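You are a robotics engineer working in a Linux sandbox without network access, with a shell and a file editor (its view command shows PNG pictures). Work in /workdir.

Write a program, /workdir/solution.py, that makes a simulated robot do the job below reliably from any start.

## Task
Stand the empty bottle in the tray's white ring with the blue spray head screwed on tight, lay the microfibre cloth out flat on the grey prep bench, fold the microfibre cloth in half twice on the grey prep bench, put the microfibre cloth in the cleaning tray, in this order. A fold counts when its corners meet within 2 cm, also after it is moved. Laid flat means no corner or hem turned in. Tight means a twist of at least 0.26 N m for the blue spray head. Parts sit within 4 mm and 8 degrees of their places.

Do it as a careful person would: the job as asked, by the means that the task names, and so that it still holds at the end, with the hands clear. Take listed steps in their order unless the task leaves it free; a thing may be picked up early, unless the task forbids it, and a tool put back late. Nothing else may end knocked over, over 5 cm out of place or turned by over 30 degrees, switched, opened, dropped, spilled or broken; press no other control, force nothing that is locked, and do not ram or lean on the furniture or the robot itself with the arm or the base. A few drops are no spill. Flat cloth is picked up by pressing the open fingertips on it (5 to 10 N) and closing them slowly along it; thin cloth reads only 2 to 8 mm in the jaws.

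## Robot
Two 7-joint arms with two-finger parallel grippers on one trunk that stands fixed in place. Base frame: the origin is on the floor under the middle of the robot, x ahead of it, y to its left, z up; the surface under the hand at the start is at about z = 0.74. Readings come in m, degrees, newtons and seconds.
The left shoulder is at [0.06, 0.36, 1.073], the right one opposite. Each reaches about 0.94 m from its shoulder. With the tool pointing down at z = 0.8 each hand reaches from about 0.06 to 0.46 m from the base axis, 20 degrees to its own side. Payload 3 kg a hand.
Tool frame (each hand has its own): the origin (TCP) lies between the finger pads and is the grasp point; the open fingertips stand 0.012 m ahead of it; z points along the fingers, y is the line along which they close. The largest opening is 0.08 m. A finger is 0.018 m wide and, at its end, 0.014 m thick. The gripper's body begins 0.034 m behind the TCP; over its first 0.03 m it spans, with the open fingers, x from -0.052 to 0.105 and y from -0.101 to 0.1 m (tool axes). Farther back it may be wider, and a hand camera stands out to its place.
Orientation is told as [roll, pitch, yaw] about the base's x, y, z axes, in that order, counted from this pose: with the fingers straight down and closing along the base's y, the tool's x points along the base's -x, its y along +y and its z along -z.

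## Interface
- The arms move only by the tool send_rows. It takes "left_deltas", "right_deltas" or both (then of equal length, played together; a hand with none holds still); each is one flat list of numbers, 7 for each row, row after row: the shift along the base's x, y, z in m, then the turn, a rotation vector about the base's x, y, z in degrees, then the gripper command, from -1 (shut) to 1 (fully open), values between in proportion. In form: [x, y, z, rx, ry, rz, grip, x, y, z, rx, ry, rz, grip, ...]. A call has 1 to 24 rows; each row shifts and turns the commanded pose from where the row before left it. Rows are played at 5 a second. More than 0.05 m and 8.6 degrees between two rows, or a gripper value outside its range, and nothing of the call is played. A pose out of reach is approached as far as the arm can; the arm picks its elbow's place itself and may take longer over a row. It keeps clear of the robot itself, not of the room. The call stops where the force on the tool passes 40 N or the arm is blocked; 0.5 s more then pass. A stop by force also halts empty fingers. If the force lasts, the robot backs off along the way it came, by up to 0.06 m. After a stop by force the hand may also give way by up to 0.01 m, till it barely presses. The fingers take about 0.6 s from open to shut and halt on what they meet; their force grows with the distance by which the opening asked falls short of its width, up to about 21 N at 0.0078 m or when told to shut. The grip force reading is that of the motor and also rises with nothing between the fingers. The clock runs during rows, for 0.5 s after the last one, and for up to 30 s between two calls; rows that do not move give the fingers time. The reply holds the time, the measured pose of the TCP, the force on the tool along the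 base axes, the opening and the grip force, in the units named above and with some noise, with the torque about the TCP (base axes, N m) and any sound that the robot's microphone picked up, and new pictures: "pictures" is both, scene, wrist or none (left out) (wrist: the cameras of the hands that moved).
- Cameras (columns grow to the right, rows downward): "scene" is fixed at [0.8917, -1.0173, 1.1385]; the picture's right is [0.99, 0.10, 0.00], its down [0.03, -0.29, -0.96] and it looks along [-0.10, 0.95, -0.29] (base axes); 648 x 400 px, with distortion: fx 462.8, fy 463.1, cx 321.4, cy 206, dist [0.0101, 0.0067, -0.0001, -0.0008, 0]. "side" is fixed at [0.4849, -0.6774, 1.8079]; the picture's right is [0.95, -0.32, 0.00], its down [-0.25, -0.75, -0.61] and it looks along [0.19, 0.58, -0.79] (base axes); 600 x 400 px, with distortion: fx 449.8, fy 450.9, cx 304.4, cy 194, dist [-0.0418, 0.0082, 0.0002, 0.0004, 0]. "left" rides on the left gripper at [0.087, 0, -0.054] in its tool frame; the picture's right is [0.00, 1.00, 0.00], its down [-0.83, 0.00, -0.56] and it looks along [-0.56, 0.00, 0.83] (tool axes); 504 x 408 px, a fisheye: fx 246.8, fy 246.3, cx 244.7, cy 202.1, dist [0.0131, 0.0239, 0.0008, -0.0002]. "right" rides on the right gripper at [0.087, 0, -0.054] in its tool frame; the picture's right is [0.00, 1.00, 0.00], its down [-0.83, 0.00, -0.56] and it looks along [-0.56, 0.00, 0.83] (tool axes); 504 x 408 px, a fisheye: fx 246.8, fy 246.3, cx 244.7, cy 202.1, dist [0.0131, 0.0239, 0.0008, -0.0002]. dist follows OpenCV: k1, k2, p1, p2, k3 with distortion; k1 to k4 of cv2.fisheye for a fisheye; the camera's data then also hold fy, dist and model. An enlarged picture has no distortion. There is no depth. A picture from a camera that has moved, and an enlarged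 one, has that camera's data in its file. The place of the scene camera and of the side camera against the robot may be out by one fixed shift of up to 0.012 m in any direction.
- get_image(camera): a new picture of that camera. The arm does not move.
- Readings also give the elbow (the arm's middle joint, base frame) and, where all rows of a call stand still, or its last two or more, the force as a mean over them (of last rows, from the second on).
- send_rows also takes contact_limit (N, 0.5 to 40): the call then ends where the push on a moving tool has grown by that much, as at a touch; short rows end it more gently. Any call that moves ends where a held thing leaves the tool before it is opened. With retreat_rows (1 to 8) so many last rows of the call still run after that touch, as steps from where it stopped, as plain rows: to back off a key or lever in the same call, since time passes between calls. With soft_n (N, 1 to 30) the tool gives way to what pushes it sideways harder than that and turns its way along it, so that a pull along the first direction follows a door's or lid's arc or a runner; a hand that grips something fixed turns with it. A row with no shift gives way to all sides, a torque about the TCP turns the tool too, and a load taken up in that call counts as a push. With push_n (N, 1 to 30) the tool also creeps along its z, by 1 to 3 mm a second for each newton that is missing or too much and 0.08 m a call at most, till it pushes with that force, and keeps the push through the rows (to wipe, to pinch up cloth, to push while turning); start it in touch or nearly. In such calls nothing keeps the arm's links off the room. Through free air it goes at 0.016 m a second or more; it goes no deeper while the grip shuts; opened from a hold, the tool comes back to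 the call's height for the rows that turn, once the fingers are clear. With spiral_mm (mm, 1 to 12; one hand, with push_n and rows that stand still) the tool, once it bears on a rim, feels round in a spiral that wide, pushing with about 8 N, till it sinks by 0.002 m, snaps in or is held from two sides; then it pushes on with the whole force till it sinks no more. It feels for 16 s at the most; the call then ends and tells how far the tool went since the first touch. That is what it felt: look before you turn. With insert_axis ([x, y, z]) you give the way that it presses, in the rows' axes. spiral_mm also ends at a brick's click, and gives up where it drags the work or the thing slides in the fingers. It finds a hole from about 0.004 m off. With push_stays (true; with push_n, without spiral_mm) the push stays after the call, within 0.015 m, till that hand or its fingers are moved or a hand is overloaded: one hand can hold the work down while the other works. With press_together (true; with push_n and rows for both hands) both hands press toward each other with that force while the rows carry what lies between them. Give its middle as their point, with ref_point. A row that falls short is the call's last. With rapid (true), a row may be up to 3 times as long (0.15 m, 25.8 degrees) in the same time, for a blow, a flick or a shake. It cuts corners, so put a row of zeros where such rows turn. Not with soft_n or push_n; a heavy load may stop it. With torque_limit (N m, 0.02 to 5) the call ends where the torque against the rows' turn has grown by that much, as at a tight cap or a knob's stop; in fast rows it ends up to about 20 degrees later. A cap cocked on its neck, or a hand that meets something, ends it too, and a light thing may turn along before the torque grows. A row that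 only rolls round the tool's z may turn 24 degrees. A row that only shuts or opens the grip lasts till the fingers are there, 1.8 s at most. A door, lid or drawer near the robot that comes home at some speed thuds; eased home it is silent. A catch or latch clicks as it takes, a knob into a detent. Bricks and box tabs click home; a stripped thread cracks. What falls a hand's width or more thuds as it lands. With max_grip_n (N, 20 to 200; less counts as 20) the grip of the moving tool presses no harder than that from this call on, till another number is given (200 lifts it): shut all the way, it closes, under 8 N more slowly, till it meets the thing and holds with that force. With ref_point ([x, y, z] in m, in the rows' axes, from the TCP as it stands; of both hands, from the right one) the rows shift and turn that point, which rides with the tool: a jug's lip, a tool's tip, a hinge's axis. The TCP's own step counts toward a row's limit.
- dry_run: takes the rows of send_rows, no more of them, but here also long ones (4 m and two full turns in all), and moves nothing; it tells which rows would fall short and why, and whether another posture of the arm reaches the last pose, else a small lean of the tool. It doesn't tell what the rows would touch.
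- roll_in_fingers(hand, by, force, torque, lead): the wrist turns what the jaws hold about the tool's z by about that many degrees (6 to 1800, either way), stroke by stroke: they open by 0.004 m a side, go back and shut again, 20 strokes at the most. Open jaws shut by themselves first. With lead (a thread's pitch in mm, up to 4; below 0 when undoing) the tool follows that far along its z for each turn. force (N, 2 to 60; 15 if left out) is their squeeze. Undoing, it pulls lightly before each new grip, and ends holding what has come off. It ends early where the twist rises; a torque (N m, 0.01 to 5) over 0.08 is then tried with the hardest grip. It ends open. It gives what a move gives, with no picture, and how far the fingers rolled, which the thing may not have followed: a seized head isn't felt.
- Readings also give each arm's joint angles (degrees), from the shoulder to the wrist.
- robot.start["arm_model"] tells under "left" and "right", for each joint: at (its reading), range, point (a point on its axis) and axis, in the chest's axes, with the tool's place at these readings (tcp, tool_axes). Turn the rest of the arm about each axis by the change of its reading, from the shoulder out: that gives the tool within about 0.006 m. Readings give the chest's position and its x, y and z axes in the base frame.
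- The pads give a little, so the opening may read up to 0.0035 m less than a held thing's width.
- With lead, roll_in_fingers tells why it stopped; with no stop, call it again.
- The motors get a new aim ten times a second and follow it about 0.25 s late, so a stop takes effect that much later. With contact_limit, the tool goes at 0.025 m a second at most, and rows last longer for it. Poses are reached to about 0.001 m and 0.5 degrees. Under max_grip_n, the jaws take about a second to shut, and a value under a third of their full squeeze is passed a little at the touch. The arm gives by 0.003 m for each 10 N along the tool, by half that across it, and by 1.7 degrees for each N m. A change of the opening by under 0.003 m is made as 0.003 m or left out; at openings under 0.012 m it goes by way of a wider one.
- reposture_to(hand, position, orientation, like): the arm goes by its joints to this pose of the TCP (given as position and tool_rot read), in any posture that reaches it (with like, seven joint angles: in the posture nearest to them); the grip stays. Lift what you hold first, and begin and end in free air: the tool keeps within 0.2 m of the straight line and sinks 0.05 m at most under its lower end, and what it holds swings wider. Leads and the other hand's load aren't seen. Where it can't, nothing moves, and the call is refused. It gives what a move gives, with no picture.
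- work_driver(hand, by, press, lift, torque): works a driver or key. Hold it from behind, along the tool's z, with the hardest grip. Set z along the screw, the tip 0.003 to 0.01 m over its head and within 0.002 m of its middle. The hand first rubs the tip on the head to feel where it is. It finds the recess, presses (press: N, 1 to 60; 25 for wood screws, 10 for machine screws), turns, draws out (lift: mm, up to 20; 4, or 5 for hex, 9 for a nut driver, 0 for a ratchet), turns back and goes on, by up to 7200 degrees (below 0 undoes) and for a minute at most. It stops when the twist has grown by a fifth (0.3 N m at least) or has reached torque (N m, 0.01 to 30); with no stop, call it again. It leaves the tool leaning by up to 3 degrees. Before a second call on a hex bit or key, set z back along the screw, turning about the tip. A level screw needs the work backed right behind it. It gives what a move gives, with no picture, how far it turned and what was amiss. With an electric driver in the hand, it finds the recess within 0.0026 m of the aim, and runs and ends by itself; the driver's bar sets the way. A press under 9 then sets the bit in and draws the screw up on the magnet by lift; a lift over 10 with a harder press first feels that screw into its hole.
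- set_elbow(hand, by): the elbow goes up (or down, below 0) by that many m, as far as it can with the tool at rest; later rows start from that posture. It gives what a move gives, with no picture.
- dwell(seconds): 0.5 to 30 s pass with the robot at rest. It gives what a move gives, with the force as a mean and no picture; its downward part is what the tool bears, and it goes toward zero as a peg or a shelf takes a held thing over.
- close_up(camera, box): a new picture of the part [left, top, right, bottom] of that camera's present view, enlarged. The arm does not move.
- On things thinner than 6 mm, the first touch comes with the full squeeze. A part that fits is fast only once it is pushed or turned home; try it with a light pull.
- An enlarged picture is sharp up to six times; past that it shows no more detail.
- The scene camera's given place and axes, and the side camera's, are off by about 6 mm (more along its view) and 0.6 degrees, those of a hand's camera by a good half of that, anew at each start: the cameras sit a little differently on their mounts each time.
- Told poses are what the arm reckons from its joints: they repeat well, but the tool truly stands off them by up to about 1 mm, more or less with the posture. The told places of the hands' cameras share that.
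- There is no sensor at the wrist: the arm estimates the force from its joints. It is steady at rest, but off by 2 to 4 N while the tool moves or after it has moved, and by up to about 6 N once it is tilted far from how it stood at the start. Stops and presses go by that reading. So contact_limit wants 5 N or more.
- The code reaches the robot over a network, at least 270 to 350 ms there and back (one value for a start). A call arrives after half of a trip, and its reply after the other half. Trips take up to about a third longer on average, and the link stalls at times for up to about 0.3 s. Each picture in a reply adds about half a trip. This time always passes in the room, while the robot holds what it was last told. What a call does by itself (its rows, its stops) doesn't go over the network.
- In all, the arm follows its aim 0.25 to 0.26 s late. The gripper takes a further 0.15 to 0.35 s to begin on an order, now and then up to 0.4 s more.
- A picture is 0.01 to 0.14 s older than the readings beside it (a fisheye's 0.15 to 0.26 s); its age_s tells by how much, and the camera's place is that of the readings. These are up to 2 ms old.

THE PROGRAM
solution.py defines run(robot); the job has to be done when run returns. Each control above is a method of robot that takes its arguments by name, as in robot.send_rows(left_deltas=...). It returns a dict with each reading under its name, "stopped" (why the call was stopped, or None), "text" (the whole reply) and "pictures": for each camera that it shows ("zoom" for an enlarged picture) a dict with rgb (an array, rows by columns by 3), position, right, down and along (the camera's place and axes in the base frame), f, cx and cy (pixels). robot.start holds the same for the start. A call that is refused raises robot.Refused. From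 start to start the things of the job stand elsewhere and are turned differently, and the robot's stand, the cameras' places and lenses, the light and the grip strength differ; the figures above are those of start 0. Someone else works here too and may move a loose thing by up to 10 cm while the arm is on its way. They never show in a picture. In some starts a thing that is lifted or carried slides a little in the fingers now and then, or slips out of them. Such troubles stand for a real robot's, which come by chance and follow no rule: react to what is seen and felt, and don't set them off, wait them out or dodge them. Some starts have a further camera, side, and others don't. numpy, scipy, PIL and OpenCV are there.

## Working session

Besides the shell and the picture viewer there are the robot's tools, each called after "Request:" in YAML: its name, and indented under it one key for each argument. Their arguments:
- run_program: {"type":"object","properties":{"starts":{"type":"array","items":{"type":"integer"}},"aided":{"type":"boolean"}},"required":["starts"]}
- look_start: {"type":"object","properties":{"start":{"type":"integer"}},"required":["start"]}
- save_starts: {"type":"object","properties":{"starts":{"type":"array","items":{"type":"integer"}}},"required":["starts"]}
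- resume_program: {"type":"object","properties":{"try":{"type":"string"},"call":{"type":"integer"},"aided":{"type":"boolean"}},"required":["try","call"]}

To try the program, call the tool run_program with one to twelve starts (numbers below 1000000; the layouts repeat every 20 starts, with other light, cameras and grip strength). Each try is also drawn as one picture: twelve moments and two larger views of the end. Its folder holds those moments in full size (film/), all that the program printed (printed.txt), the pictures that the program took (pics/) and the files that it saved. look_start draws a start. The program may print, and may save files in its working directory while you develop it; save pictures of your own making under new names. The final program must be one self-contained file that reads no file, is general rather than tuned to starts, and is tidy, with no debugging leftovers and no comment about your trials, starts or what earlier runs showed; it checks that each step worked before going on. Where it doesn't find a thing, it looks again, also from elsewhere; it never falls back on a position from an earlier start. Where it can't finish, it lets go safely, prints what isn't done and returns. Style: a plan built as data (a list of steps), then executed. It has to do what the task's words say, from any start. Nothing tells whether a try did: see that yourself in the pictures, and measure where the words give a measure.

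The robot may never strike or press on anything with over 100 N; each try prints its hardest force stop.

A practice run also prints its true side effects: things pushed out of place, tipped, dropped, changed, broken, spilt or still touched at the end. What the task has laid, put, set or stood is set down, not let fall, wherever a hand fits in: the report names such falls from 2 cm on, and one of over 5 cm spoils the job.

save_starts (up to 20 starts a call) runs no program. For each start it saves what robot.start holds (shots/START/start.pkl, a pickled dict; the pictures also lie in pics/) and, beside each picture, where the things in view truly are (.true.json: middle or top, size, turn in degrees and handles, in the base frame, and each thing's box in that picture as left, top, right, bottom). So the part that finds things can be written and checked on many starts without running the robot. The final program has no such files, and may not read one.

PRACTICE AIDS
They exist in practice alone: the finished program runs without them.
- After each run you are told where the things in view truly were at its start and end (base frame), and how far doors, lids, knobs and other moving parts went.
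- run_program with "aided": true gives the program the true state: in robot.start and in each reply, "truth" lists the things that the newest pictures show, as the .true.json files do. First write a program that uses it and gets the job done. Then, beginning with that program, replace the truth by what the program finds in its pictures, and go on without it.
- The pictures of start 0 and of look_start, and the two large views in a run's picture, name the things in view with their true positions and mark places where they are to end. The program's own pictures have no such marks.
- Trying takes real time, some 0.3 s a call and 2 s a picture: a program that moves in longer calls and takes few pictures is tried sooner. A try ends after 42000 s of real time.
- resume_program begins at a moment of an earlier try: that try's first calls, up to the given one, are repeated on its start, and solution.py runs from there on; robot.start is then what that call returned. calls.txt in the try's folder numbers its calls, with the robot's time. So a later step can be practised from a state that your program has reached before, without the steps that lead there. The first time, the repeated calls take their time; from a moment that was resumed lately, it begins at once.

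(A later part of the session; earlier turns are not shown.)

```bash
cd /workdir; cat src/e_cloth.py
```

```text
# ---------------------------------------------------------------- handling cloth

# How a piece of cloth is pinched: how far inside its edge, how wide the fingers start, the height of the tool,
# the push in newtons, and the tilt that lets the outer finger down to the bench beside a thick edge.
Pinch = namedtuple('Pinch', 'inset opening height push tilt')
TIP_PINCH = Pinch(0.013, 0.044, 0.757, 6, 0)
FOLD_PINCH = Pinch(0.013, 0.044, 0.757, 6, 0)
EDGE_PINCH = Pinch(0.015, 0.05, 0.759, 8, 5)
SPINE_PINCH = Pinch(0.015, 0.06, 0.762, 8, 5)
LOOK_HEIGHT = 0.87
CORNER_INSET = 0.012
FOLD_SHIFT, FOLD_SHORT, FOLD_SKEW = 0.006, -0.004, 1.0
REFOLD_AT, REFOLD_SHORT, REFOLD_SHIFT, REFOLD_DROP = 0.065, 0.004, 0.007, 0.016


def see_cloth(job, near, height=0.36):
    """Looks down on the cloth until the whole of it is in view."""
    for attempt in range(4):
        hand, other = HANDS if near[1] > -0.06 else HANDS[::-1]
        yaw = -90 if hand == 'left' else 90
        job.body.travel(**{hand: overlooking(hand, near, height, yaw if attempt % 2 == 0 else yaw / 4), other: PARKED[other]})
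        job.cloth = cloth_in(job.body.picture(hand), near, 0.32)
        if job.cloth and job.cloth.whole:
            return job.cloth
        near, height = (job.cloth or find_cloth(job)).middle, 0.42
    raise Trouble('the cloth cannot be seen as a whole')


def find_cloth(job):
    def largest(pictures):
        found = [cloth_in(picture, np.array([0.55, 0.1]), np.array([0.4, 0.62])) for picture in pictures if picture.fisheye]
        return [max(filter(None, found), key=lambda cloth: cloth.spread, default=None)]

    return search(job, 'the cloth', largest)[0]


def pinch_pose(job, hand, place, outward, pinch):
    """The pose in which a hand can pinch here with its fingers closing along `outward`; None if there is none."""
    handy = yaw_closing_along(hand, place, outward)
    place = at(place + outward * 0.012 * np.sin(np.radians(pinch.tilt)), pinch.height)
    excess, way = beyond_reach(hand, place + WRIST_BEHIND_TOOL * UP)
    sideways = leftward(outward) * np.sign(leftward(outward) @ way or 1)
    lean = np.degrees(excess / WRIST_BEHIND_TOOL / max(0.3, sideways @ way)) if excess > 0 else 0
    if lean > 18 or excess < -0.07:
        return None
    for yaw in (handy, handy - 180, handy + 180):
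        frame = turned(at(-leftward(sideways) * lean + leftward(outward) * pinch.tilt, 0)) @ pointing_down(yaw)
        if abs(yaw - middle_yaw(hand, place)) < 150 and job.body.clearance(place, frame) > 0.015:
            return To(place, frame)
    return None


def pinch_cloth(job, pinch, holds):
    """Pinches the cloth with one hand or both.

    `holds` gives for each hand a tip of the outline, the offset from it to the pinch, and the way the fingers close.
    Each tip is looked at again from close by. Returns the places of the tips as they were found then.
    """
    body = job.body

    def poses(tips):
        found = {hand: pinch_pose(job, hand, tips[hand] + offset, outward, pinch)
                 for hand, (_, offset, outward) in holds.items()}
        if not all(found.values()):
            raise Trouble('the cloth lies where a hand cannot take it')
        return found

    tips = {hand: hold[0] for hand, hold in holds.items()}
    body.travel(**{hand: To(at(pose.place, LOOK_HEIGHT), pose.frame, OPEN) for hand, pose in poses(tips).items()})
    tips = {hand: see_tip(job, hand, tips[hand], 0.022) for hand in holds}
    body.move(step=0.03, **{hand: [To(pose.place + 0.07 * UP, pose.frame, pinch.opening), To(pose.place + 0.012 * UP),
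                                   wait(1), To(pose.place), wait(1)] for hand, pose in poses(tips).items()})
    sink = 0.002 * UP * bool(pinch.tilt)
    job.carried.update(dict.fromkeys(holds, 'cloth'))
    if body.move(push_n=pinch.push, may_stop=True,
                 **{hand: [wait(2), To(body.aim(hand)[0] - sink, opening=SHUT, rows=5, ramp=True), wait(2)] for hand in holds}):
        body.move(**{hand: To(opening=SHUT, rows=4) for hand in holds})
    check_cloth_held(job)
    return tips


def see_tip(job, hand, near, within):
    part = cloth_in(job.body.picture(hand), near, within + 0.05)
    tip = part and part.tip_near(near, within)
    if not tip:
        raise Trouble('the cloth is not where it was')
    return tip.place


def check_cloth_held(job):
    for hand in job.carried:
        if job.body.width(hand) < 0.001:
            raise Trouble(f'the {hand} hand has no hold of the cloth')


def release_cloth(job, hands, opening=0.03):
    job.body.move(**{hand: [To(opening=opening, rows=4), To(job.body.aim(hand)[0] + 0.03 * UP),
                            To(job.body.aim(hand)[0] + 0.11 * UP)] for hand in hands})
    for hand in hands:
        job.carried.pop(hand, None)


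def abreast(x, y, z, span, yaws=(-90, 90), **details):
    """Waypoints for both hands side by side, a span apart."""
    return [leaning(hand, np.array([x, y + side * span / 2, z]), yaw, **details)
            for hand, side, yaw in zip(HANDS, (1, -1), yaws)]


def move_both(job, pairs, step):
    job.body.move(left=[pair[0] for pair in pairs], right=[pair[1] for pair in pairs], step=step)
    check_cloth_held(job)


def tray_side(job):
    """The y at which the tray begins."""
    return job.tray.middle[1] - TRAY_HALF @ np.abs(job.tray.along[::-1])


def laying_place(job):
    """The middle of the near hem of the cloth laid out between the stand and the tray."""
    y = min(job.stand[1] + 0.275, tray_side(job) - 0.165)
    return np.array([max(job.edge + 0.025, 0.355), y])


# ---------------------------------------------------------------- laying the cloth flat

def is_flat(cloth):
    return (cloth.depth > CLOTH_LENGTH - 0.011 and cloth.breadth > CLOTH_WIDTH - 0.008 and cloth.spread > 0.95
            and np.linalg.norm(cloth.corners - cloth.box, axis=1).max() < 0.012)


def corner_holds(cloth, far, pinch):
    """How both hands take the near or the far corners of the spread cloth."""
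    corners = cloth.corners[2:] if far else cloth.corners[:2]
    across = unit(corners[0] - corners[1])
    outward = leftward(across) * (-1 if far else 1)
    return {hand: (corner, -outward * pinch.inset - side * across * CORNER_INSET, outward)
            for hand, corner, side in zip(HANDS, corners, (1, -1))}


def can_pinch(job, pinch, holds):
    return all(pinch_pose(job, hand, tip + offset, outward, pinch) for hand, (tip, offset, outward) in holds.items())


def best_hem(job, cloth):
    """The holds on the short hem whose corners lie most open, if the cloth is spread well enough to have one."""
    if cloth.spread < 0.6 or cloth.depth < cloth.breadth or abs(bearing(cloth.away)) > 40:
        return None
    choices = []
    for far in (False, True):
        holds = corner_holds(cloth, far, TIP_PINCH)
        tips = [cloth.tip_near(hold[0], 0.01) for hold in holds.values()]
        span = distance(holds['left'][0], holds['right'][0])
        if all(tips) and 0.2 < span < 0.275 and can_pinch(job, TIP_PINCH, holds):
            flaw = sum(max(abs(tip.angle - 92) - 12, 0) for tip in tips) + 1000 * max(CLOTH_WIDTH - 0.008 - span, 0)
            choices.append((flaw + 5 * far, far, holds))
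    return min(choices)[2] if choices else None


def lay_down(job, span):
    """Lets the cloth hang from two corners of a short hem and draws it out over the bench."""
    x, y = laying_place(job)
    far = x + CLOTH_LENGTH - 0.023
    move_both(job, [abreast(x - 0.05, y, 1.11, span), [wait(3)] * 2], step=0.05)
    move_both(job, [abreast(x - 0.05, y, 1.085, span), abreast(x - 0.01, y, 1.045, span, step=0.03),
                    abreast(far - 0.07, y, 0.81, span), abreast(far, y, 0.768, span, step=0.03)], step=0.04)
    release_cloth(job, HANDS, 0.025)
    return see_cloth(job, np.array([x + CLOTH_LENGTH / 2, y]))


def lay_by_hem(job, holds):
    body = job.body
    pinch_cloth(job, TIP_PINCH, holds)
    span = min(distance(body.place('left'), body.place('right')) - 0.004, CLOTH_WIDTH - 0.036)
    x, y = laying_place(job)
    middle = (body.place('left') + body.place('right')) / 2
    inward = np.sign(x + CLOTH_LENGTH / 2 - middle[0])
    move_both(job, [[To(body.place(hand) + [0.02 * inward, 0, 0.05], rows=2) for hand in HANDS],
                    abreast(middle[0] + 0.08 * inward, (middle[1] + y) / 2, 1.0, span)], step=0.05)
    return lay_down(job, span)


def tip_hold(job, hand, tip):
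    """How a hand takes a tip: along its middle line, or as near to that as the hand has room."""
    for turn in (0, 20, -20, 40, -40):
        holds = {hand: (tip.place, -tip.outward * TIP_PINCH.inset, heading(bearing(tip.outward) + turn))}
        if can_pinch(job, TIP_PINCH, holds):
            return holds
    return None


def take_tip(job, hand, tips):
    """Pinches the first of these tips that the hand can get at."""
    holds = next(filter(None, (tip_hold(job, hand, tip) for tip in tips)), None)
    if not holds:
        raise Trouble('no corner of the cloth can be taken')
    pinch_cloth(job, TIP_PINCH, holds)


def trail_from_right_hand(job):
    """Hangs the cloth from the right hand and trails it out, which shows the corner farthest from the one held."""
    body = job.body
    x, y = min(max(job.edge + 0.13, 0.38), job.stand[0] - 0.11), job.stand[1] - 0.26
    here = body.place('right')
    yaw = nearest_turn(0, body.yaw('right'), 180)
    path = [(here[0], here[1], 0.81), (x, (2 * here[1] + y + 0.58) / 3, 1.03), (x, y + 0.58, 1.19)]
    body.move(right=[leaning('right', np.array(place), yaw) for place in path] + [wait(3)],
              left=[To(), To(), PARKED['left']], step=0.05)
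    path = [(x, y + 0.57, 1.165), (x, y + 0.47, 1.115), (x, y + 0.14, 0.82), (x, y, 0.775)]
    body.move(right=[leaning('right', np.array(place), yaw) for place in path], step=0.04)
    check_cloth_held(job)
    spot = np.array([x + 0.03, y + 0.3])
    body.travel(left=overlooking('left', spot, 0.36, -20))
    job.cloth = cloth_in(body.picture('left'), spot, 0.3)
    if not job.cloth:
        raise Trouble('the cloth is not to be seen')
    held = body.place('right')[:2]
    return sorted((tip for tip in job.cloth.tips if distance(tip.place, held) > 0.15), key=lambda tip: -distance(tip.place, held))


def open_out(job, cloth):
    """From a heap: finds two opposite corners, lays the cloth doubled on that diagonal, and takes a short hem."""
    body = job.body
    free_middle = laying_place(job)
    take_tip(job, 'right', sorted(cloth.tips, key=lambda tip: distance(tip.place, free_middle) + tip.angle / 1500))
    for attempt in range(6):
        tips = trail_from_right_hand(job)
        if tips and distance(tips[0].place, body.place('right')[:2]) > 0.36:
            break
        if tips and (tips[0].angle < 85 or attempt % 2):
            release_cloth(job, ['right'])
            body.travel(left=PARKED['left'])
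            take_tip(job, 'right', tips)
    else:
        raise Trouble('the cloth does not hang open')
    take_tip(job, 'left', tips[:1])
    yaws = [nearest_turn(0, body.yaw(hand), 180) for hand in HANDS]
    start = (body.place('left') + body.place('right')) / 2
    x, y = min(max(job.edge + 0.04, 0.34), job.stand[0] - 0.21), min(job.stand[1] + 0.19, tray_side(job) - 0.235)
    move_both(job, [abreast(start[0], start[1], 0.82, 0.36, yaws), abreast(start[0], (start[1] + y) / 2, 1.0, 0.38, yaws),
                    abreast(x + 0.21, y, 0.99, 0.38, yaws), [wait(2)] * 2], step=0.05)
    move_both(job, [abreast(x + dx, y, z, 0.38, yaws) for dx, z in ((0.2, 0.95), (0.09, 0.83), (0, 0.77))], step=0.035)
    release_cloth(job, ['left'])
    spot = np.array([x + 0.12, y - 0.02])
    body.travel(left=overlooking('left', spot, 0.36, -45))
    job.cloth = cloth_in(body.picture('left'), spot, 0.3)
    held = body.place('right')[:2]
    peaks = [tip for tip in (job.cloth.tips if job.cloth else [])
             if tip.angle < 120 and 0.2 < distance(tip.place, held) < 0.265 and tip.place[0] > x + 0.1]
    take_tip(job, 'left', sorted(peaks, key=lambda tip: tip.place[1]))
    x, y = laying_place(job)
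    move_both(job, [[To(body.place('left') + [-0.02, -0.01, 0.06]), To(body.place('right') + [0.02, 0.01, 0.05])],
                    abreast(x + 0.03, y - 0.06, 1.0, 0.2)], step=0.05)
    return lay_down(job, CLOTH_WIDTH - 0.026)


def lay_flat(job):
    cloth = see_cloth(job, (job.cloth or find_cloth(job)).middle)
    lays_by_hem = 0
    for _ in range(8):
        near_hem = cloth.corners[:2].mean(0)
        if is_flat(cloth) and distance(near_hem, laying_place(job)) < 0.06 and abs(bearing(cloth.away)) < 12:
            return
        holds = best_hem(job, cloth) if lays_by_hem < 4 else None
        cloth, lays_by_hem = (lay_by_hem(job, holds), lays_by_hem + 1) if holds else (open_out(job, cloth), 0)
    raise Trouble('the cloth does not come to lie flat')


# ---------------------------------------------------------------- folding and stowing

def arc(hand, start, end, yaw, rise, stations):
    """Waypoints along the way from start to end, given as (share of the way, share of the rise, extra height)."""
    return [leaning(hand, at(start + (end - start) * way, 0.757 + share * rise + extra), yaw)
            for way, share, extra in stations]


def fold_once(job):
    """Both hands carry the near corners over to the far ones, which are sighted again from the top of the arc."""
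    body, cloth = job.body, job.cloth
    holds = corner_holds(cloth, False, FOLD_PINCH)
    pinch_cloth(job, FOLD_PINCH, holds)
    starts = {hand: body.place(hand)[:2] for hand in HANDS}
    yaws = {hand: body.yaw(hand) for hand in HANDS}
    far = dict(zip(HANDS, cloth.corners[2:]))
    rise = (CLOTH_LENGTH / 2 - 0.03) * 0.85 + 0.01
    body.move(step=0.035, **{hand: arc(hand, starts[hand], starts[hand] + cloth.away * (CLOTH_LENGTH - 0.06), yaws[hand], rise,
                                       ((0.08, 0, 0.035), (0.3, 0.8, 0), (0.5, 1, 0))) + [wait(1)] for hand in HANDS})
    check_cloth_held(job)
    far = {hand: see_tip(job, hand, far[hand] - 0.012 * cloth.away, 0.035) for hand in HANDS}
    across = unit(far['left'] - far['right'])
    away = -leftward(across)
    paths = {}
    for hand, side in zip(HANDS, (1, -1)):
        overhang = CLOTH_LENGTH - (far[hand] - starts[hand]) @ away
        skew = FOLD_SHIFT / (CLOTH_LENGTH / 2 - overhang)
        end = (far[hand] - away * (overhang + FOLD_SHORT - side * skew * FOLD_SKEW * (CLOTH_WIDTH / 2 - CORNER_INSET))
               - across * (side * CORNER_INSET + FOLD_SHIFT))
        paths[hand] = arc(hand, starts[hand], end, nearest_turn(bearing(across) - np.degrees(skew * FOLD_SKEW), yaws[hand], 180), rise,
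                          ((0.7, 0.8, 0), (0.92, 0, 0.035), (1, 0, 0.01))) + [wait(1)]
    body.move(step=0.035, **paths)
    check_cloth_held(job)
    release_cloth(job, HANDS, 0.025)
    cloth = see_cloth(job, (far['left'] + far['right']) / 2 - away * CLOTH_LENGTH / 4, 0.3)
    if not is_folded(cloth, CLOTH_LENGTH / 2, CLOTH_WIDTH):
        raise Trouble('the corners of the first fold do not meet')


def is_folded(cloth, depth, breadth):
    return abs(cloth.depth - depth) < 0.03 and abs(cloth.breadth - breadth) < 0.03


def fold_again(job):
    """The left hand carries the left end, both layers, over to the right end."""
    body, cloth = job.body, job.cloth
    across = unit(cloth.corners[2] - cloth.corners[3])
    away = -leftward(across)
    tips = pinch_cloth(job, EDGE_PINCH, {'left': (cloth.corners[2], -away * REFOLD_AT - across * EDGE_PINCH.inset, across)})
    start, yaw = body.place('left')[:2], body.yaw('left')
    breadth = (tips['left'] - cloth.corners[3]) @ across
    rise = (CLOTH_WIDTH / 2 - 0.025) * 0.85 + 0.015
    body.move(left=arc('left', start, start - across * (CLOTH_WIDTH - 0.05), yaw, rise,
                       ((0.08, 0, 0.032), (0.3, 0.85, 0), (0.5, 1, 0))) + [wait(1)], step=0.03)
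    check_cloth_held(job)
    corner = see_tip(job, 'left', cloth.corners[3] + 0.008 * across, 0.03)
    overhang = breadth - (start - corner) @ across
    end = corner - away * (REFOLD_AT - REFOLD_SHIFT) + across * (overhang + REFOLD_SHORT)
    body.move(left=arc('left', start, end, yaw, rise, ((0.7, 0.85, 0), (0.92, 0, 0.042), (1, 0, REFOLD_DROP + 0.002))) + [wait(1)],
              step=0.03)
    check_cloth_held(job)
    release_cloth(job, ['left'], 0.045)
    cloth = see_cloth(job, corner - away * CLOTH_LENGTH / 4 + across * CLOTH_WIDTH / 4, 0.28)
    if not is_folded(cloth, CLOTH_LENGTH / 2, CLOTH_WIDTH / 2):
        raise Trouble('the corners of the second fold do not meet')


def stow_cloth(job):
    """The left hand draws the folded cloth by its spine over the bench and the rim into the tray."""
    body = job.body
    body.travel(left=overlooking('left', job.tray.middle - [0.03, 0.05], 0.4, -90))
    job.tray = tray_in(body.picture('left')) or search(job, 'the tray', lambda pictures: [first_found(pictures, tray_in)])[0]
    cloth = job.cloth
    spine = cloth.box[2] - cloth.box[0]
    pinch_cloth(job, SPINE_PINCH, {'left': (cloth.corners[0], cloth.box[0] + spine / 2 - cloth.corners[0] - cloth.across * SPINE_PINCH.inset,
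                                            cloth.across)})
    start, along = body.place('left')[:2], job.tray.along
    across = leftward(along)
    end = job.tray.middle - along * 0.04 + across * 0.055
    yaw = nearest_turn(bearing(along), body.yaw('left'), 180)
    path = [(start + 0.01 * cloth.across, 0.775), (end - across * 0.215, 0.785), (end - across * 0.185, 0.797),
            (end - across * 0.05, 0.797), (end, 0.772)]
    body.move(left=[leaning('left', at(place, z), yaw) for place, z in path] + [wait(1)], step=0.03)
    check_cloth_held(job)
    release_cloth(job, ['left'], 0.04)
    cloth = see_cloth(job, end - across * 0.05, 0.33)
    offsets = (cloth.outline - job.tray.middle) @ np.stack([along, across], 1)
    if (np.abs(offsets) > TRAY_HALF).any():
        raise Trouble('the cloth does not lie within the tray')
```

```bash
cd /workdir; cat src/b_see.py src/f_plan.py
```

```text
# ---------------------------------------------------------------- the things and how they look

STAND_TOP, STAND_RADIUS = 0.892, 0.012
TRAY_HALF, TRAY_RIM = np.array([0.15, 0.11]), 0.766
RING_TOP, RING_RADIUS, RING_WALL = 0.764, 0.0262, 0.0036
# The bottle's own origin is under its foot; these are heights over it.
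LABEL_LOW, LABEL_HIGH, LABEL_RADIUS = 0.0595, 0.0937, 0.023
# The head's own origin is the point of its axis by which it is gripped, and its x points along the nozzle.
HEAD_IN_STAND, HEAD_ON_NECK, HEAD_SCREWED = 0.920, 0.937, 0.932
TUBE_LENGTH, NOZZLE_X, NOZZLE_RADIUS = 0.165, 0.033, 0.0085
HEAD_SIDE = np.array([[-26.0, 6.5, -3.2], [-25.3, 8.4, -3.3], [-19.6, 7.0, 7.8], [-15.8, 8.9, 10.1],
                      [-10.3, 8.8, 12.3], [24.1, 8.8, 12.7], [25.8, 6.1, 12.7], [25.4, 8.1, 4.1]]) / 1000
HEAD_HULL = np.concatenate([HEAD_SIDE, HEAD_SIDE * [1, -1, 1], circle(0.014, -0.0397), circle(0.014, -0.0197)])
CLOTH_LENGTH, CLOTH_WIDTH = 0.333, 0.254
DIRECTIONS = circle(1.0, 0.0, 36)[:, :2]

# What one picture shows of a thing: the pixels of its outline or rim.
Sighting = namedtuple('Sighting', 'picture pixels')
Tray = namedtuple('Tray', 'middle along')
Tip = namedtuple('Tip', 'place outward angle')


class Mount:
    """What is known of how a hand's camera sits off its told place."""

    def __init__(self):
        self.error = np.zeros(6)
        self.spread = np.diag([0.0022, 0.0022, 0.006, 0.25, 0.25, 0.25])


def pose_frame(pose):
    """A pose is a place, a lean about x and y, and a yaw."""
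    return turned([pose[3], pose[4], 0]) @ turned([0, 0, pose[5]])


def fit_pose(sightings, misfit, guess, spread, mount=None):
    """The pose that explains the sightings best, and the typical misfit left. A mount is refined along with it."""
    guess, spread = np.asarray(guess, float), np.asarray(spread, float)

    def misfits(x):
        if mount:
            for sighting in sightings:
                sighting.picture.remount(mount.error + mount.spread @ x[6:])
        return np.concatenate([misfit(sighting, guess + spread * x[:6]) for sighting in sightings])

    def residuals(x, tolerance):
        scaled = misfits(x) / tolerance
        return np.concatenate([np.sign(scaled) * np.sqrt(np.log1p(scaled ** 2)), x])

    x = np.zeros(12 if mount else 6)
    for tolerance in (0.003, 0.0005):
        result = least_squares(residuals, x, args=(tolerance,), max_nfev=30)
        x = result.x
    left_over = float(np.percentile(np.abs(misfits(x)), 80))
    if mount and left_over < 0.0006:
        doubt = np.linalg.inv(result.jac.T @ result.jac)[6:, 6:] + 0.01 * np.eye(6)
        mount.error, mount.spread = mount.error + mount.spread @ x[6:], mount.spread @ np.linalg.cholesky(doubt)
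    return guess + spread * x[:6], left_over


def outline_misfit(sighting, points, directions=DIRECTIONS):
    """By how much the picture of these points stands out beyond the outline seen, in each direction."""
    picture = sighting.picture
    gaps = (picture.pixels(points) @ directions.T).max(0) - (sighting.pixels @ directions.T).max(0) - 0.5
    return gaps * picture.pixel_size(points.mean(0))


def head_misfit(sighting, pose):
    """The parts of the collar that lie behind the white nozzle and trigger are left out."""
    frame = pose_frame(pose)
    sights = (sighting.picture.position - pose[:3]) @ frame - HEAD_HULL
    crossing = HEAD_HULL + sights * (NOZZLE_X - HEAD_HULL[:, :1]) / np.maximum(sights[:, :1], 1e-6)
    hidden = (HEAD_HULL[:, 2] < -0.01) & (np.abs(crossing[:, 1]) < NOZZLE_RADIUS) & (crossing[:, 2] < 0.014)
    return outline_misfit(sighting, HEAD_HULL[~hidden] @ frame.T + pose[:3])


def label_misfit(sighting, pose):
    """Only the label's lower edge and sides count: its upper edge runs out into the clear wall."""
    picture, frame = sighting.picture, pose_frame(pose)
    eye = (picture.position - pose[:3]) @ frame
    half = np.arccos(min(LABEL_RADIUS / np.linalg.norm(eye[:2]), 0.9))
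    angles = np.arctan2(eye[1], eye[0]) + np.linspace(-half, half, 31)
    arc = LABEL_RADIUS * np.stack([np.cos(angles), np.sin(angles), 0 * angles], 1)
    points = np.concatenate([arc + LABEL_LOW * UP, arc + LABEL_HIGH * UP]) @ frame.T + pose[:3]
    down = bearing(picture.pixels(points[15]) - picture.pixels(points[46]))
    return outline_misfit(sighting, points, np.stack([heading(down + turn) for turn in range(-85, 86, 10)]))


def ring_misfit(sighting, pose):
    return np.linalg.norm(sighting.picture.on_level(sighting.pixels, pose[2]) - pose[:2], axis=1) - RING_RADIUS


def fit_head(sightings, guess, height_doubt, lean_doubt, mount=None):
    """The pose of the standing head near this guess, whichever way it is turned."""
    spread = [0.02, 0.02, height_doubt, lean_doubt, lean_doubt]
    fits = [fit_pose(sightings[:2], head_misfit, [*guess[:5], yaw], spread + [60]) for yaw in (0, 90, 180, 270)]
    pose, _ = min(fits, key=lambda fit: fit[1])
    return fit_pose(sightings, head_misfit, [*pose[:2], *guess[2:5], pose[5]], spread + [20], mount)


def head_front(picture):
    """The pixels of the head's upper front corners, from the step to the white nozzle, where glare may hide the blue."""
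    line = np.arange(0.014, 0.038, 0.0001)[:, None] * [1, 0, 0] + HEAD_SIDE[6] * UP
    band = line + np.linspace(-0.003, 0.003, 7)[:, None, None] * [0, 1, 0]
    red = cv2.GaussianBlur(picture.colours(picture.pixels(band))[..., 0].mean(0, keepdims=True), (11, 1), 0)[0]
    return picture.pixels([line[np.gradient(red).argmax()] + HEAD_SIDE[6] * [0, side, 0] for side in (1, -1)])


def patches(picture, colour, z, smallest, largest):
    """The patches of a colour whose breadth at the height z is within these bounds, as (place, outline)."""
    found = []
    for outline in blobs(colour(picture.rgb), 12):
        place = at(picture.on_level(outline.mean(0), z), z)
        breadth = np.sqrt(cv2.contourArea(outline)) * picture.pixel_size(place)
        if smallest < breadth < largest:
            found.append((place, outline))
    return found


def heads_in(picture, z):
    return patches(picture, blue, z - 0.005, 0.018, 0.055)


def labels_in(picture, z=BENCH + (LABEL_LOW + LABEL_HIGH) / 2, colour=pale_yellow):
    """As `patches`, with each place moved from the label's face to the bottle's axis."""
    return [(place + 0.017 * at(unit((place - picture.position)[:2]), 0), outline)
            for place, outline in patches(picture, colour, z, 0.016, 0.05)]


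def agreed_place(pictures, find):
    """The place over the bench at which most pictures, two at least, show the thing."""
    found = [[place for place, _ in find(picture)] for picture in pictures]

    def votes(place):
        return sum(any(np.linalg.norm(np.cross(unit(other - picture.position), place - picture.position)) < 0.025
                       for other in others) for picture, others in zip(pictures, found))

    ranked = [(votes(place), -distance(place, picture.position), tuple(place))
              for picture, places in zip(pictures, found) if picture.fisheye
              for place in places if 0.25 < place[0] < 1.0 and -0.5 < place[1] < 0.8]
    return np.array(max(ranked)[2]) if ranked and max(ranked)[0] >= 2 else None


def bench_edge_in(picture):
    """The x of the bench's near edge: the last long step from a darker grey to a lighter one."""
    chart = Chart(picture, [0.1, picture.position[1] - 0.35], [0.5, picture.position[1] + 0.2], BENCH, 0.002)
    light = lightness(chart.rgb)
    steps = np.median(np.where(chart.seen[4:] & chart.seen[:-4], light[4:] - light[:-4], 0), axis=1)
    rows = np.flatnonzero(steps > 0.14)
    return chart.places([0, rows[-1]])[0] if len(rows) else None


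def tray_in(picture):
    """The tray, as the best match of its dark rim against the lighter bench."""
    chart = Chart(picture, [0.1, 0.0], [0.95, 0.9], TRAY_RIM, 0.003)
    light = lightness(chart.rgb)
    light[~chart.seen] = np.median(light[chart.seen])
    offsets = np.stack(np.mgrid[-70:71, -70:71], -1) * chart.cell
    matches = []
    for yaw in range(-90, 90, 3):
        along = heading(yaw)
        outside = (np.abs(offsets @ np.stack([along, leftward(along)], 1)) - TRAY_HALF).max(-1)
        bench, rim = (outside > 0.002) & (outside < 0.012), (outside < -0.002) & (outside > -0.012)
        _, score, _, pixel = cv2.minMaxLoc(cv2.filter2D(light, -1, bench / bench.sum() - rim / rim.sum()))
        matches.append((score, pixel, yaw))
    score, pixel, yaw = max(matches)
    return Tray(chart.places(pixel), heading(yaw)) if score > 0.6 else None


def ring_in(picture, near, within):
    """The middle of a light ring on a dark ground."""
    chart = Chart(picture, near - within, near + within, RING_TOP, 0.001)
    light = np.where(chart.seen, lightness(chart.rgb), 0).astype(np.float32)
    ridge = cv2.dilate(light, np.ones((3, 3)))

    def moved(image, offset):
        return np.roll(image, tuple(-np.round(offset / chart.cell).astype(int)), (0, 1))

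    score = np.mean([np.clip(moved(ridge, way * RING_RADIUS)
                             - np.maximum(moved(light, way * 0.017), moved(light, way * 0.035)), -1, 1)
                     for way in DIRECTIONS[::2]], axis=0)
    _, best, _, pixel = cv2.minMaxLoc(cv2.GaussianBlur(score, (0, 0), 1.0))
    return chart.places(pixel) if best > 0.3 else None


def ring_rim(picture, middle):
    """Pixels along the middle of the ring's top face, found between its two edges."""
    radii = np.arange(RING_RADIUS - 0.006, RING_RADIUS + 0.006, 0.0001)
    pixels = picture.pixels(at(middle, RING_TOP) + circle(1.0, 0.0, 36)[:, None] * radii[None, :, None])
    slope = np.gradient(cv2.GaussianBlur(picture.colours(pixels).mean(-1), (9, 1), 0), axis=1)
    wall = round(RING_WALL / 0.0001)
    return pixels[np.arange(36), (slope[:, :-wall] - slope[:, wall:]).argmax(1) + wall // 2]


class Cloth:
    """The cloth's outline on the bench, with a point to about each millimetre."""

    def __init__(self, outline, whole):
        self.outline, self.whole = outline, whole
        self.spread = cv2.contourArea(outline.astype(np.float32)) / (CLOTH_LENGTH * CLOTH_WIDTH)
        box = cv2.boxPoints(cv2.minAreaRect((1000 * outline).astype(np.float32))) / 1000
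        self.middle = box.mean(0)
        box = box[np.argsort([bearing(corner - self.middle) for corner in box])]
        first = int(np.argmin([(box[i] + box[i - 1])[0] for i in range(4)]))
        # The corners of the enclosing rectangle: near left, near right, far left, far right.
        self.box = box[[first - 1, first, first - 2, first - 3]]
        self.depth, self.breadth = distance(self.box[0], self.box[2]), distance(self.box[0], self.box[1])
        self.away, self.across = unit(self.box[2] - self.box[0]), unit(self.box[0] - self.box[1])
        self.corners = np.array([self.farthest(unit(sign_x * self.away + sign_y * self.across))
                                 for sign_x, sign_y in ((-1, 1), (-1, -1), (1, 1), (1, -1))])
        self.tips = self._tips()

    def farthest(self, way):
        reach = self.outline @ way
        return self.outline[reach > reach.max() - 0.0007].mean(0)

    def tip_near(self, place, within):
        tip = min(self.tips, key=lambda tip: distance(tip.place, place), default=None)
        return tip if tip and distance(tip.place, place) < within else None

    def _tips(self, arm=22):
        before, after = (np.roll(self.outline, shift, 0) - self.outline for shift in (arm, -arm))
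        before, after = (way / (np.linalg.norm(way, axis=1, keepdims=True) + 1e-9) for way in (before, after))
        angles = np.degrees(np.arccos(np.clip((before * after).sum(1), -1, 1)))
        tips, outline = [], self.outline.astype(np.float32)
        for i in np.argsort(angles)[:np.count_nonzero(angles < 150)]:
            place, inward = self.outline[i], unit(before[i] + after[i])
            if (all(distance(place, tip.place) > 0.02 for tip in tips)
                    and cv2.pointPolygonTest(outline, tuple(place + 0.005 * inward), False) > 0):
                tips.append(Tip(place, -inward, angles[i]))
        return tips


def cloth_in(picture, near, within, z=BENCH + 0.003):
    """The largest deep yellow patch round this place."""
    chart = Chart(picture, near - within, near + within, z, 0.001)
    deep = deep_yellow(chart.rgb) & chart.seen
    hidden = cv2.dilate((~chart.seen).astype(np.uint8), np.ones((5, 5)), borderType=cv2.BORDER_CONSTANT, borderValue=1)
    for outline in blobs(yellow(chart.rgb) & chart.seen, 1500):
        inside = cv2.fillPoly(np.zeros(deep.shape, np.uint8), [outline.astype(np.int32)], 1) > 0
        if deep[inside].mean() > 0.3:
            return Cloth(chart.places(outline), whole=not hidden[inside].any())
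    return None


# ---------------------------------------------------------------- the plan

def withdraw(job):
    job.body.travel(**PARKED)


def set_down(job, hand):
    """Lowers what a hand holds from above until it rests: the head into its stand, anything else where it is."""
    body, place = job.body, job.body.place(hand)
    if job.carried[hand] == 'spray head' and hand == 'right' and place[2] > HEAD_ON_NECK + 0.025:
        body.move(right=[To(at(place, TUBE_CLEAR)), To(at(job.stand, TUBE_CLEAR)), wait(1)], step=0.03)
    lower_to_touch(job, hand, at(body.place(hand), HEAD_IN_STAND - 0.005), 7)


def let_go(job):
    """Sets down what the hands hold, opens them and takes them up out of the way."""
    body = job.body
    with suppress(Trouble, body.robot.Refused):
        held = [hand for hand in job.carried if body.width(hand) > 0.001 and body.frame(hand)[2, 2] < -0.5]
        if held and job.carried[held[0]] == 'cloth':
            drop = max(min(body.place(hand)[2] for hand in held) - 0.78, 0)
            body.move(**{hand: To(body.place(hand) - drop * UP) for hand in held})
        elif held:
            set_down(job, held[0])
    job.carried.clear()
    for hand in HANDS[::-1]:
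        with suppress(Trouble, body.robot.Refused):
            if body.frame(hand)[2, 2] > -0.5:
                release_bottle(job)
            else:
                place = body.place(hand)
                body.move(step=0.03, **{hand: [To(opening=max(0.05, body.width(hand)), rows=5), To(at(place, max(CRUISE, place[2])))]})


# After trouble in a step the hands let go, and the work goes on from the step named in `again_from`.
Step = namedtuple('Step', 'what do again_from tries')
PLAN = [
    Step('find the tray and its ring', find_tray, find_tray, 4),
    Step('find the bottle and the spray head', find_parts, find_parts, 4),
    Step('hold the bottle', hold_bottle, find_parts, 4),
    Step('set the spray head on the bottle', set_head_on_neck, find_parts, 4),
    Step('screw the spray head tight', screw_head_tight, find_parts, 3),
    Step('stand the bottle in the ring', stand_in_ring, stand_in_ring, 4),
    Step('lay the cloth out flat', lay_flat, lay_flat, 6),
    Step('fold the cloth in half', fold_once, lay_flat, 3),
    Step('fold the cloth in half again', fold_again, lay_flat, 3),
    Step('put the cloth in the tray', stow_cloth, stow_cloth, 1),
    Step('take the hands clear', withdraw, withdraw, 2),
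]


def run(robot):
    job = Job(robot)
    failures = [0] * len(PLAN)
    index = 0
    while index < len(PLAN):
        step = PLAN[index]
        try:
            step.do(job)
            index += 1
        except (Trouble, robot.Refused) as trouble:
            print(f'Could not {step.what}: {trouble}')
            failures[index] += 1
            let_go(job)
            if failures[index] == step.tries:
                print('Not done: ' + '; '.join(step.what for step in PLAN[index:]))
                return
            index = [other.do for other in PLAN].index(step.again_from)
    print('Done.')
```

```bash
cd /workdir; cat src/d_bottle.py
```

```text
# ---------------------------------------------------------------- looking round

PARKED = {'left': To(np.array([0.45, 0.48, 1.08]), pointing_down(-30), OPEN),
          'right': To(np.array([0.43, -0.36, 1.08]), pointing_down(30), OPEN)}
# Pairs of places from which the left and the right hand look over the bench, with their pitch and yaw.
OUTLOOKS = [(([0.42, 0.36, 1.15], 13, 0), ([0.48, -0.10, 1.15], 6, 0)),
            (([0.55, 0.22, 1.15], 6, -20), ([0.42, -0.28, 1.15], 13, 15)),
            (([0.52, 0.50, 1.13], 6, 0), ([0.56, 0.02, 1.12], 0, 20)),
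            (([0.60, 0.34, 1.12], 10, -80), ([0.62, -0.24, 1.12], 0, 10))]


class Job:
    """The robot and what it has found out so far."""

    def __init__(self, robot):
        self.body = Body(robot)
        self.edge = self.tray = self.ring = None
        self.head = self.bottle = self.stand = None
        self.cloth = None
        self.carried = {}


def search(job, what, find):
    """Looks over the bench from one pair of places after another until `find` makes something of the pictures."""
    pictures = []
    for outlook in OUTLOOKS:
        job.body.travel(**{hand: To(np.array(place), tool_frame(0, pitch, yaw), OPEN)
                           for hand, (place, pitch, yaw) in zip(HANDS, outlook)})
        pictures = [job.body.picture(camera) for camera in job.body.cameras] + [p for p in pictures if p.fisheye]
        found = find(pictures)
        if all(item is not None for item in found):
            return found
    raise Trouble(f'{what} cannot be found')


def first_found(pictures, find):
    return next((found for picture in pictures if picture.fisheye and (found := find(picture)) is not None), None)


def sight(job, hand, what, find, colour, near):
    """Finds a coloured thing near its last place with a hand's camera, and takes its outline from a close-up."""
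    wide = job.body.picture(hand)
    found = [(distance(place[:2], near[:2]), place, outline) for place, outline in find(wide)]
    gap, place, outline = min(found, key=lambda item: item[0], default=(1.0, None, None))
    close = job.body.picture(hand, wide.box_round(outline)) if gap < 0.14 else None
    outlines = blobs(colour(close.rgb), 2000, 11) if close else []
    if not outlines:
        raise Trouble(f'{what} is not where it was')
    return place, Sighting(close, outlines[0])


def sight_head(job, hand, near):
    return sight(job, hand, 'the spray head', lambda picture: heads_in(picture, near[2]), blue, near)


def see_head(job, hand, guess, height_doubt):
    """The pose of the head from one close-up, its lean being that of the guess."""
    place, sighting = sight_head(job, hand, guess)
    pose, left_over = fit_head([sighting], [*place[:2], *guess[2:5]], height_doubt, 0)
    if left_over > 0.0015:
        raise Trouble('the spray head does not stand upright')
    return pose


def see_bottle(job, near, foot=BENCH, height_doubt=0.0005, colour=pale_yellow):
    """The place of the upright bottle's foot, from its label as the left hand sees it."""
    middle = foot + (LABEL_LOW + LABEL_HIGH) / 2
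    place, sighting = sight(job, 'left', 'the bottle', lambda picture: labels_in(picture, middle, colour), colour, near)
    pose, left_over = fit_pose([sighting], label_misfit, [*place[:2], foot, 0, 0, 0], [0.02, 0.02, height_doubt, 0, 0, 0])
    if left_over > 0.003:
        raise Trouble('the bottle does not stand upright')
    return pose[:3]


def sight_ring(job, near, within):
    wide = job.body.picture('left')
    middle = ring_in(wide, near, within)
    if middle is None:
        raise Trouble('the ring is not where it was')
    close = job.body.picture('left', wide.box_round(wide.pixels(circle(0.031, RING_TOP) + at(middle, 0))))
    return middle, Sighting(close, ring_rim(close, middle))


def fit_ring(sightings, middle, mount=None):
    pose, left_over = fit_pose(sightings, ring_misfit, [*middle, RING_TOP, 0, 0, 0], [0.02, 0.02, 0.0005, 0, 0, 0], mount)
    if left_over > 0.001:
        raise Trouble('the pictures of the ring disagree')
    return pose[:2]


def find_tray(job):
    """Views of the ring from three sides give both its place and the true seat of the left camera."""
    body = job.body
    job.edge, job.tray = search(job, 'the tray', lambda pictures: (first_found(pictures, bench_edge_in),
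                                                                   first_found(pictures, tray_in)))
    body.travel(left=overlooking('left', job.tray.middle, 0.36, -60))
    middle, _ = sight_ring(job, job.tray.middle, 0.2)
    sightings = []
    for turn, z in ((-110, 1.02), (0, 0.87), (110, 0.95)):
        body.travel(left=To(at(middle, z), pointing_down(middle_yaw('left', middle) + turn)))
        middle, sighting = sight_ring(job, middle, 0.14)
        sightings.append(sighting)
    job.ring = fit_ring(sightings, middle, body.mounts['left'])


def find_parts(job):
    """Views of the head from three sides give both its pose and the true seat of the right camera."""
    body = job.body
    head, bottle = search(job, 'the bottle or its head', lambda pictures: (
        agreed_place(pictures, lambda picture: heads_in(picture, HEAD_IN_STAND)), agreed_place(pictures, labels_in)))
    job.bottle = bottle[:2]
    on_bottle = distance(head[:2], job.bottle) < 0.04
    head, sightings = at(head, HEAD_ON_NECK if on_bottle else HEAD_IN_STAND), []
    for turn, z in ((-100, 1.04), (100, 0.98), (0, 1.0)):
        body.travel(right=leaning('right', at(head, z), middle_yaw('right', head) + turn), left=PARKED['left'])
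        place, sighting = sight_head(job, 'right', head)
        head = at(place, head[2])
        sightings.append(sighting)
    if job.head is None:
        job.head, left_over = fit_head(sightings, [*head, 0, 0], 0.001, 0, body.mounts['right'])
    else:
        job.head, left_over = fit_head(sightings, [*head, 0, 0], 0.008, 3)
    if left_over > 0.001:
        raise Trouble('the pictures of the spray head disagree')
    if not on_bottle:
        note_stand(job)


def note_stand(job):
    job.stand = (job.head[:3] - 0.1 * pose_frame(job.head)[:, 2])[:2]
    job.body.posts['stand'] = Post(job.stand, STAND_RADIUS, STAND_TOP)


# ---------------------------------------------------------------- the bottle

SIDE_GRIP = frame_from(np.array([0.0, -1.0, -0.05]), UP)
SIDE_GRIP_HEIGHT = BENCH + 0.075
BOTTLE_WIDTHS, HEAD_WIDTHS = (0.040, 0.050), (0.016, 0.023)
TUBE_CLEAR = HEAD_ON_NECK + TUBE_LENGTH - 0.02
TIGHT, TIGHT_ENOUGH = 0.5, 0.36


def grip(job, hand, what, widths):
    job.body.move(**{hand: [To(opening=SHUT)]})
    job.carried[hand] = what
    check_grip(job, hand, widths)


def check_grip(job, hand, widths):
    if not widths[0] < job.body.width(hand) < widths[1]:
        raise Trouble(f'the {hand} hand has no proper hold of the {job.carried[hand]}')


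def hold_bottle(job):
    """The left hand takes the bottle from the side and keeps it on the bench, within the right hand's reach."""
    body = job.body
    body.travel(left=To(at(job.bottle + [0, 0.2], CRUISE), pointing_down(-30), OPEN))
    body.move(left=[To(at(job.bottle + [0, 0.2], 0.93), SIDE_GRIP), wait(1)])
    job.bottle = see_bottle(job, job.bottle)[:2]
    gap = 0.11
    for _ in range(6):
        place = at(job.bottle + [0, gap], SIDE_GRIP_HEIGHT)
        back = max(place[1], body.aim('left')[0][1])
        body.move(left=[To([place[0], back, body.aim('left')[0][2]]), To(place), wait(1)], step=0.03)
        before, job.bottle = job.bottle, see_bottle(job, job.bottle)[:2]
        stayed = distance(before, job.bottle) < 0.008
        if stayed and gap < 0.1:
            break
        gap = 0.06 if stayed else 0.11
    else:
        raise Trouble('the bottle does not stay in its place')
    body.move(left=[To(at(job.bottle + [0, 0.002], SIDE_GRIP_HEIGHT)), wait(1)], step=0.015)
    grip(job, 'left', 'bottle', BOTTLE_WIDTHS)
    offset = job.bottle - SHOULDER['right']
    if np.linalg.norm(offset) > 0.745:
        shift = np.array([np.sqrt(max(0.73 ** 2 - offset[1] ** 2, 0.4 ** 2)) - offset[0], 0, 0])
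        here = body.aim('left')[0]
        body.move(left=[To(here + 0.008 * UP, rows=2), To(here + shift + 0.008 * UP), To(here + shift, rows=3), wait(1)],
                  step=0.02)
        check_grip(job, 'left', BOTTLE_WIDTHS)
        job.bottle = job.bottle + shift[:2]


def take_head(job, hand):
    """Grips the standing head from above by its flat sides, after a last look from close by."""
    body = job.body

    def grasp(rise, yaw):
        lean = turned([*job.head[3:5], 0])
        return To(job.head[:3] + rise * lean[:, 2], lean @ pointing_down(nearest_turn(job.head[5], yaw, 180)))

    for _ in range(4):
        body.travel(**{hand: grasp(0.05, middle_yaw(hand, job.head))._replace(opening=OPEN)})
        before, job.head = job.head, see_head(job, hand, job.head, 0.003)
        if distance(before[:2], job.head[:2]) < 0.004 and abs(nearest_turn(before[5] - job.head[5], 0)) < 8:
            break
    else:
        raise Trouble('the spray head does not stay in its place')
    body.move(step=0.014, **{hand: [grasp(0.04, body.yaw(hand))._replace(opening=0.05), grasp(0, body.yaw(hand)), wait(1)]})
    grip(job, hand, 'spray head', HEAD_WIDTHS)


def head_in_hand(job, own_axes):
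    """The pose of the held head as the right hand's camera shows it, counted from the tool in these axes."""
    body = job.body
    check_grip(job, 'right', HEAD_WIDTHS)
    place, frame = body.place('right'), body.frame('right') @ own_axes
    wide = body.picture('right').counted_from(place, frame)
    close = body.picture('right', wide.box_round(wide.pixels(HEAD_HULL))).counted_from(place, frame)
    outlines = blobs(blue(close.rgb), 2000, 11)
    if not outlines:
        raise Trouble('the spray head is not in the hand')
    sighting = Sighting(close, np.concatenate([outlines[0], head_front(close)]))
    return fit_pose([sighting], head_misfit, np.zeros(6), [0.004, 0.001, 0.004, 0, 5, 1])[0]


def lower_to_touch(job, hand, place, force):
    """Goes slowly to a place; tells whether something was met on the way."""
    stop = job.body.move(**{hand: To(place)}, step=0.005, contact_limit=force, may_stop=True)
    if stop and 'force' not in stop:
        raise Trouble(stop)
    return bool(stop)


def set_head_on_neck(job):
    """Draws the head out of its stand and feeds its dip tube into the neck, allowing for a slide in the fingers."""
    body = job.body
    if distance(job.head[:2], job.bottle) < 0.04:
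        take_head(job, 'right')
        return
    take_head(job, 'right')
    note_stand(job)
    own_axes, frame = np.round(body.frame('right').T @ pose_frame(job.head)), pointing_down(body.yaw('right'))
    as_gripped = head_in_hand(job, own_axes)
    body.move(right=[To(at(job.stand, job.head[2] + 0.02), frame, step=0.01), To(at(job.stand, TUBE_CLEAR)),
                     To(at(job.bottle, TUBE_CLEAR)), wait(1)], step=0.03)
    slide = head_in_hand(job, own_axes) - as_gripped
    if np.linalg.norm(slide[:3]) < 0.0025 and abs(slide[4]) < 3.5:
        slide = np.zeros(6)
    for lean in slide[4] + np.array([0, 2.5, -2.5, 5, -5]):
        righting = turned(frame @ own_axes @ [0, -lean, 0])
        offset = -righting @ frame @ own_axes @ (slide[:3] * [1, 0, 1])
        body.move(right=[To(at(body.place('right'), TUBE_CLEAR + offset[2])),
                         To(at(job.bottle, TUBE_CLEAR) + offset, righting @ frame), wait(1)], step=0.03)
        lower_to_touch(job, 'right', at(job.bottle, HEAD_ON_NECK - 0.012) + offset, 7)
        check_grip(job, 'right', HEAD_WIDTHS)
        if body.place('right')[2] - offset[2] < HEAD_ON_NECK + 0.025:
            break
    else:
        raise Trouble('the dip tube does not go into the neck')
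    job.head[:5] = *job.bottle, body.place('right')[2] - offset[2], 0, 0
    if lean or offset.any() or job.head[2] > HEAD_ON_NECK + 0.011:
        body.move(right=[To(opening=0.05, rows=5), To(body.place('right') + 0.05 * UP)], step=0.015)
        take_head(job, 'right')


def twist(job):
    """The torque between the head and the bottle, as both arms feel it."""
    return (job.body.readings['right_torque'][2] - job.body.readings['left_torque'][2]) / 2


def turn_head(job, by, **options):
    frame = job.body.aim('right')[1]
    return job.body.move(right=[To(frame=turned([0, 0, by * part]) @ frame) for part in (0.5, 1)], turn=15, **options)


def cinch(job, idle_twist):
    """Turns on in small steps until the twist is well over what is asked, or a grip gives. Returns the greatest."""
    width, greatest = job.body.width('right'), 0.0
    for _ in range(8):
        job.body.move(right=[To(frame=turned([0, 0, -4]) @ job.body.aim('right')[1])])
        greatest = max(greatest, twist(job) - idle_twist)
        if greatest > TIGHT or job.body.width('right') > width + 0.0008:
            break
    return greatest


def grip_half_a_turn_back(job):
    body = job.body
    place = at(job.bottle, np.clip(body.place('right')[2], HEAD_SCREWED, HEAD_ON_NECK))
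    body.move(right=[To(opening=0.045, rows=4), To(place + 0.04 * UP, rows=2), wait(2),
                     To(frame=pointing_down(body.yaw('right') + 180)), wait(3), To(place, rows=4), wait(2)], turn=20)
    grip(job, 'right', 'spray head', HEAD_WIDTHS)


def screw_head_tight(job):
    body = job.body
    last_yaw, idle_twists = middle_yaw('right', job.bottle) - 90, []
    for _ in range(9):
        check_grip(job, 'left', BOTTLE_WIDTHS)
        check_grip(job, 'right', HEAD_WIDTHS)
        if body.yaw('right') < last_yaw + 20:
            grip_half_a_turn_back(job)
        stop = turn_head(job, last_yaw - body.yaw('right'), push_n=4, torque_limit=0.3, may_stop=True)
        if not stop:
            idle_twists.append(twist(job))
        elif 'torque' not in stop:
            raise Trouble(stop)
        elif body.place('right')[2] > HEAD_SCREWED + 0.0045:
            turn_head(job, 40, push_n=4, may_stop=True)
        elif cinch(job, np.mean(idle_twists or [0.0])) > TIGHT_ENOUGH:
            break
    else:
        raise Trouble('the spray head does not come tight')
    yaw = body.yaw('right')
    job.head = np.array([*job.bottle, HEAD_SCREWED, 0, 0, yaw])
    body.move(right=[To(frame=pointing_down(yaw + 3)), To(opening=OPEN, rows=5), To(job.head[:3] + 0.07 * UP)], step=0.03)
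    del job.carried['right']
    release_bottle(job)


def release_bottle(job):
    """Once the right hand has made room, the left one opens, backs away and turns to point down again."""
    body = job.body
    body.travel(right=PARKED['right'])
    place = body.place('left')
    job.carried.pop('left', None)
    body.move(left=[To(opening=OPEN, rows=6), To(place + [0, 0.04, 0], step=0.015), To(place + [0, 0.11, 0]),
                    To(at(place + [0, 0.15, 0], CRUISE)), To(frame=pointing_down(-45))])


def stand_in_ring(job):
    """The left hand carries the bottle by its head, sights the ring once more and feels the foot into it."""
    body = job.body
    near, job.head = job.head, None
    if near is None:
        near, = search(job, 'the bottle', lambda pictures: [agreed_place(pictures, lambda one: heads_in(one, HEAD_SCREWED))])
    body.travel(left=To(at(near, CRUISE), pointing_down(-30), OPEN))
    job.head = see_head(job, 'left', [*near[:2], HEAD_SCREWED, 0, 0], 0.003)
    take_head(job, 'left')
    start, job.head = body.place('left'), None
    tall, rise = HEAD_SCREWED - BENCH, TRAY_RIM + 0.012 - BENCH
    body.move(left=[To(start + rise * UP, step=0.01), To(at(job.ring + [0, -0.08], start[2] + rise), pointing_down(0)),
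                    wait(2)], step=0.03)
    check_grip(job, 'left', HEAD_WIDTHS)
    middle, sighting = sight_ring(job, job.ring, 0.14)
    job.ring = fit_ring([sighting], middle)
    foot = see_bottle(job, body.place('left'), body.place('left')[2] - tall, 0.005, yellow)
    righting = np.degrees(np.cross(unit(body.place('left') - foot - LABEL_LOW * UP), UP))
    frame = turned(righting * (np.linalg.norm(righting) > 1.5)) @ body.aim('left')[1]
    tall = body.place('left')[2] - foot[2]
    level, seated = TRAY_RIM + 0.012 + tall, BENCH + 0.004 + tall
    for nudge in [(0, 0)] + [size * way for size in (0.004, 0.008) for way in DIRECTIONS[::9]]:
        body.move(left=[To(at(body.place('left'), level)), To(at(job.ring + nudge, level), frame), wait(1)], step=0.02)
        lower_to_touch(job, 'left', at(job.ring + nudge, seated - 0.012), 6)
        check_grip(job, 'left', HEAD_WIDTHS)
        if body.place('left')[2] < seated + 0.01:
            break
    else:
        raise Trouble('the bottle does not go into the ring')
    body.move(left=[To(opening=0.05, rows=5), To(at(body.place('left'), CRUISE), opening=OPEN), wait(1)], step=0.015)
    del job.carried['left']
    job.head = see_head(job, 'left', [*job.ring, HEAD_SCREWED + 0.004, 0, 0], 0.003)
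    if distance(job.head[:2], job.ring) > 0.008 or job.head[2] > HEAD_SCREWED + 0.012:
        raise Trouble('the bottle does not stand in the ring')
    body.posts['bottle'] = Post(job.ring, 0.04, job.head[2] + 0.013)
```

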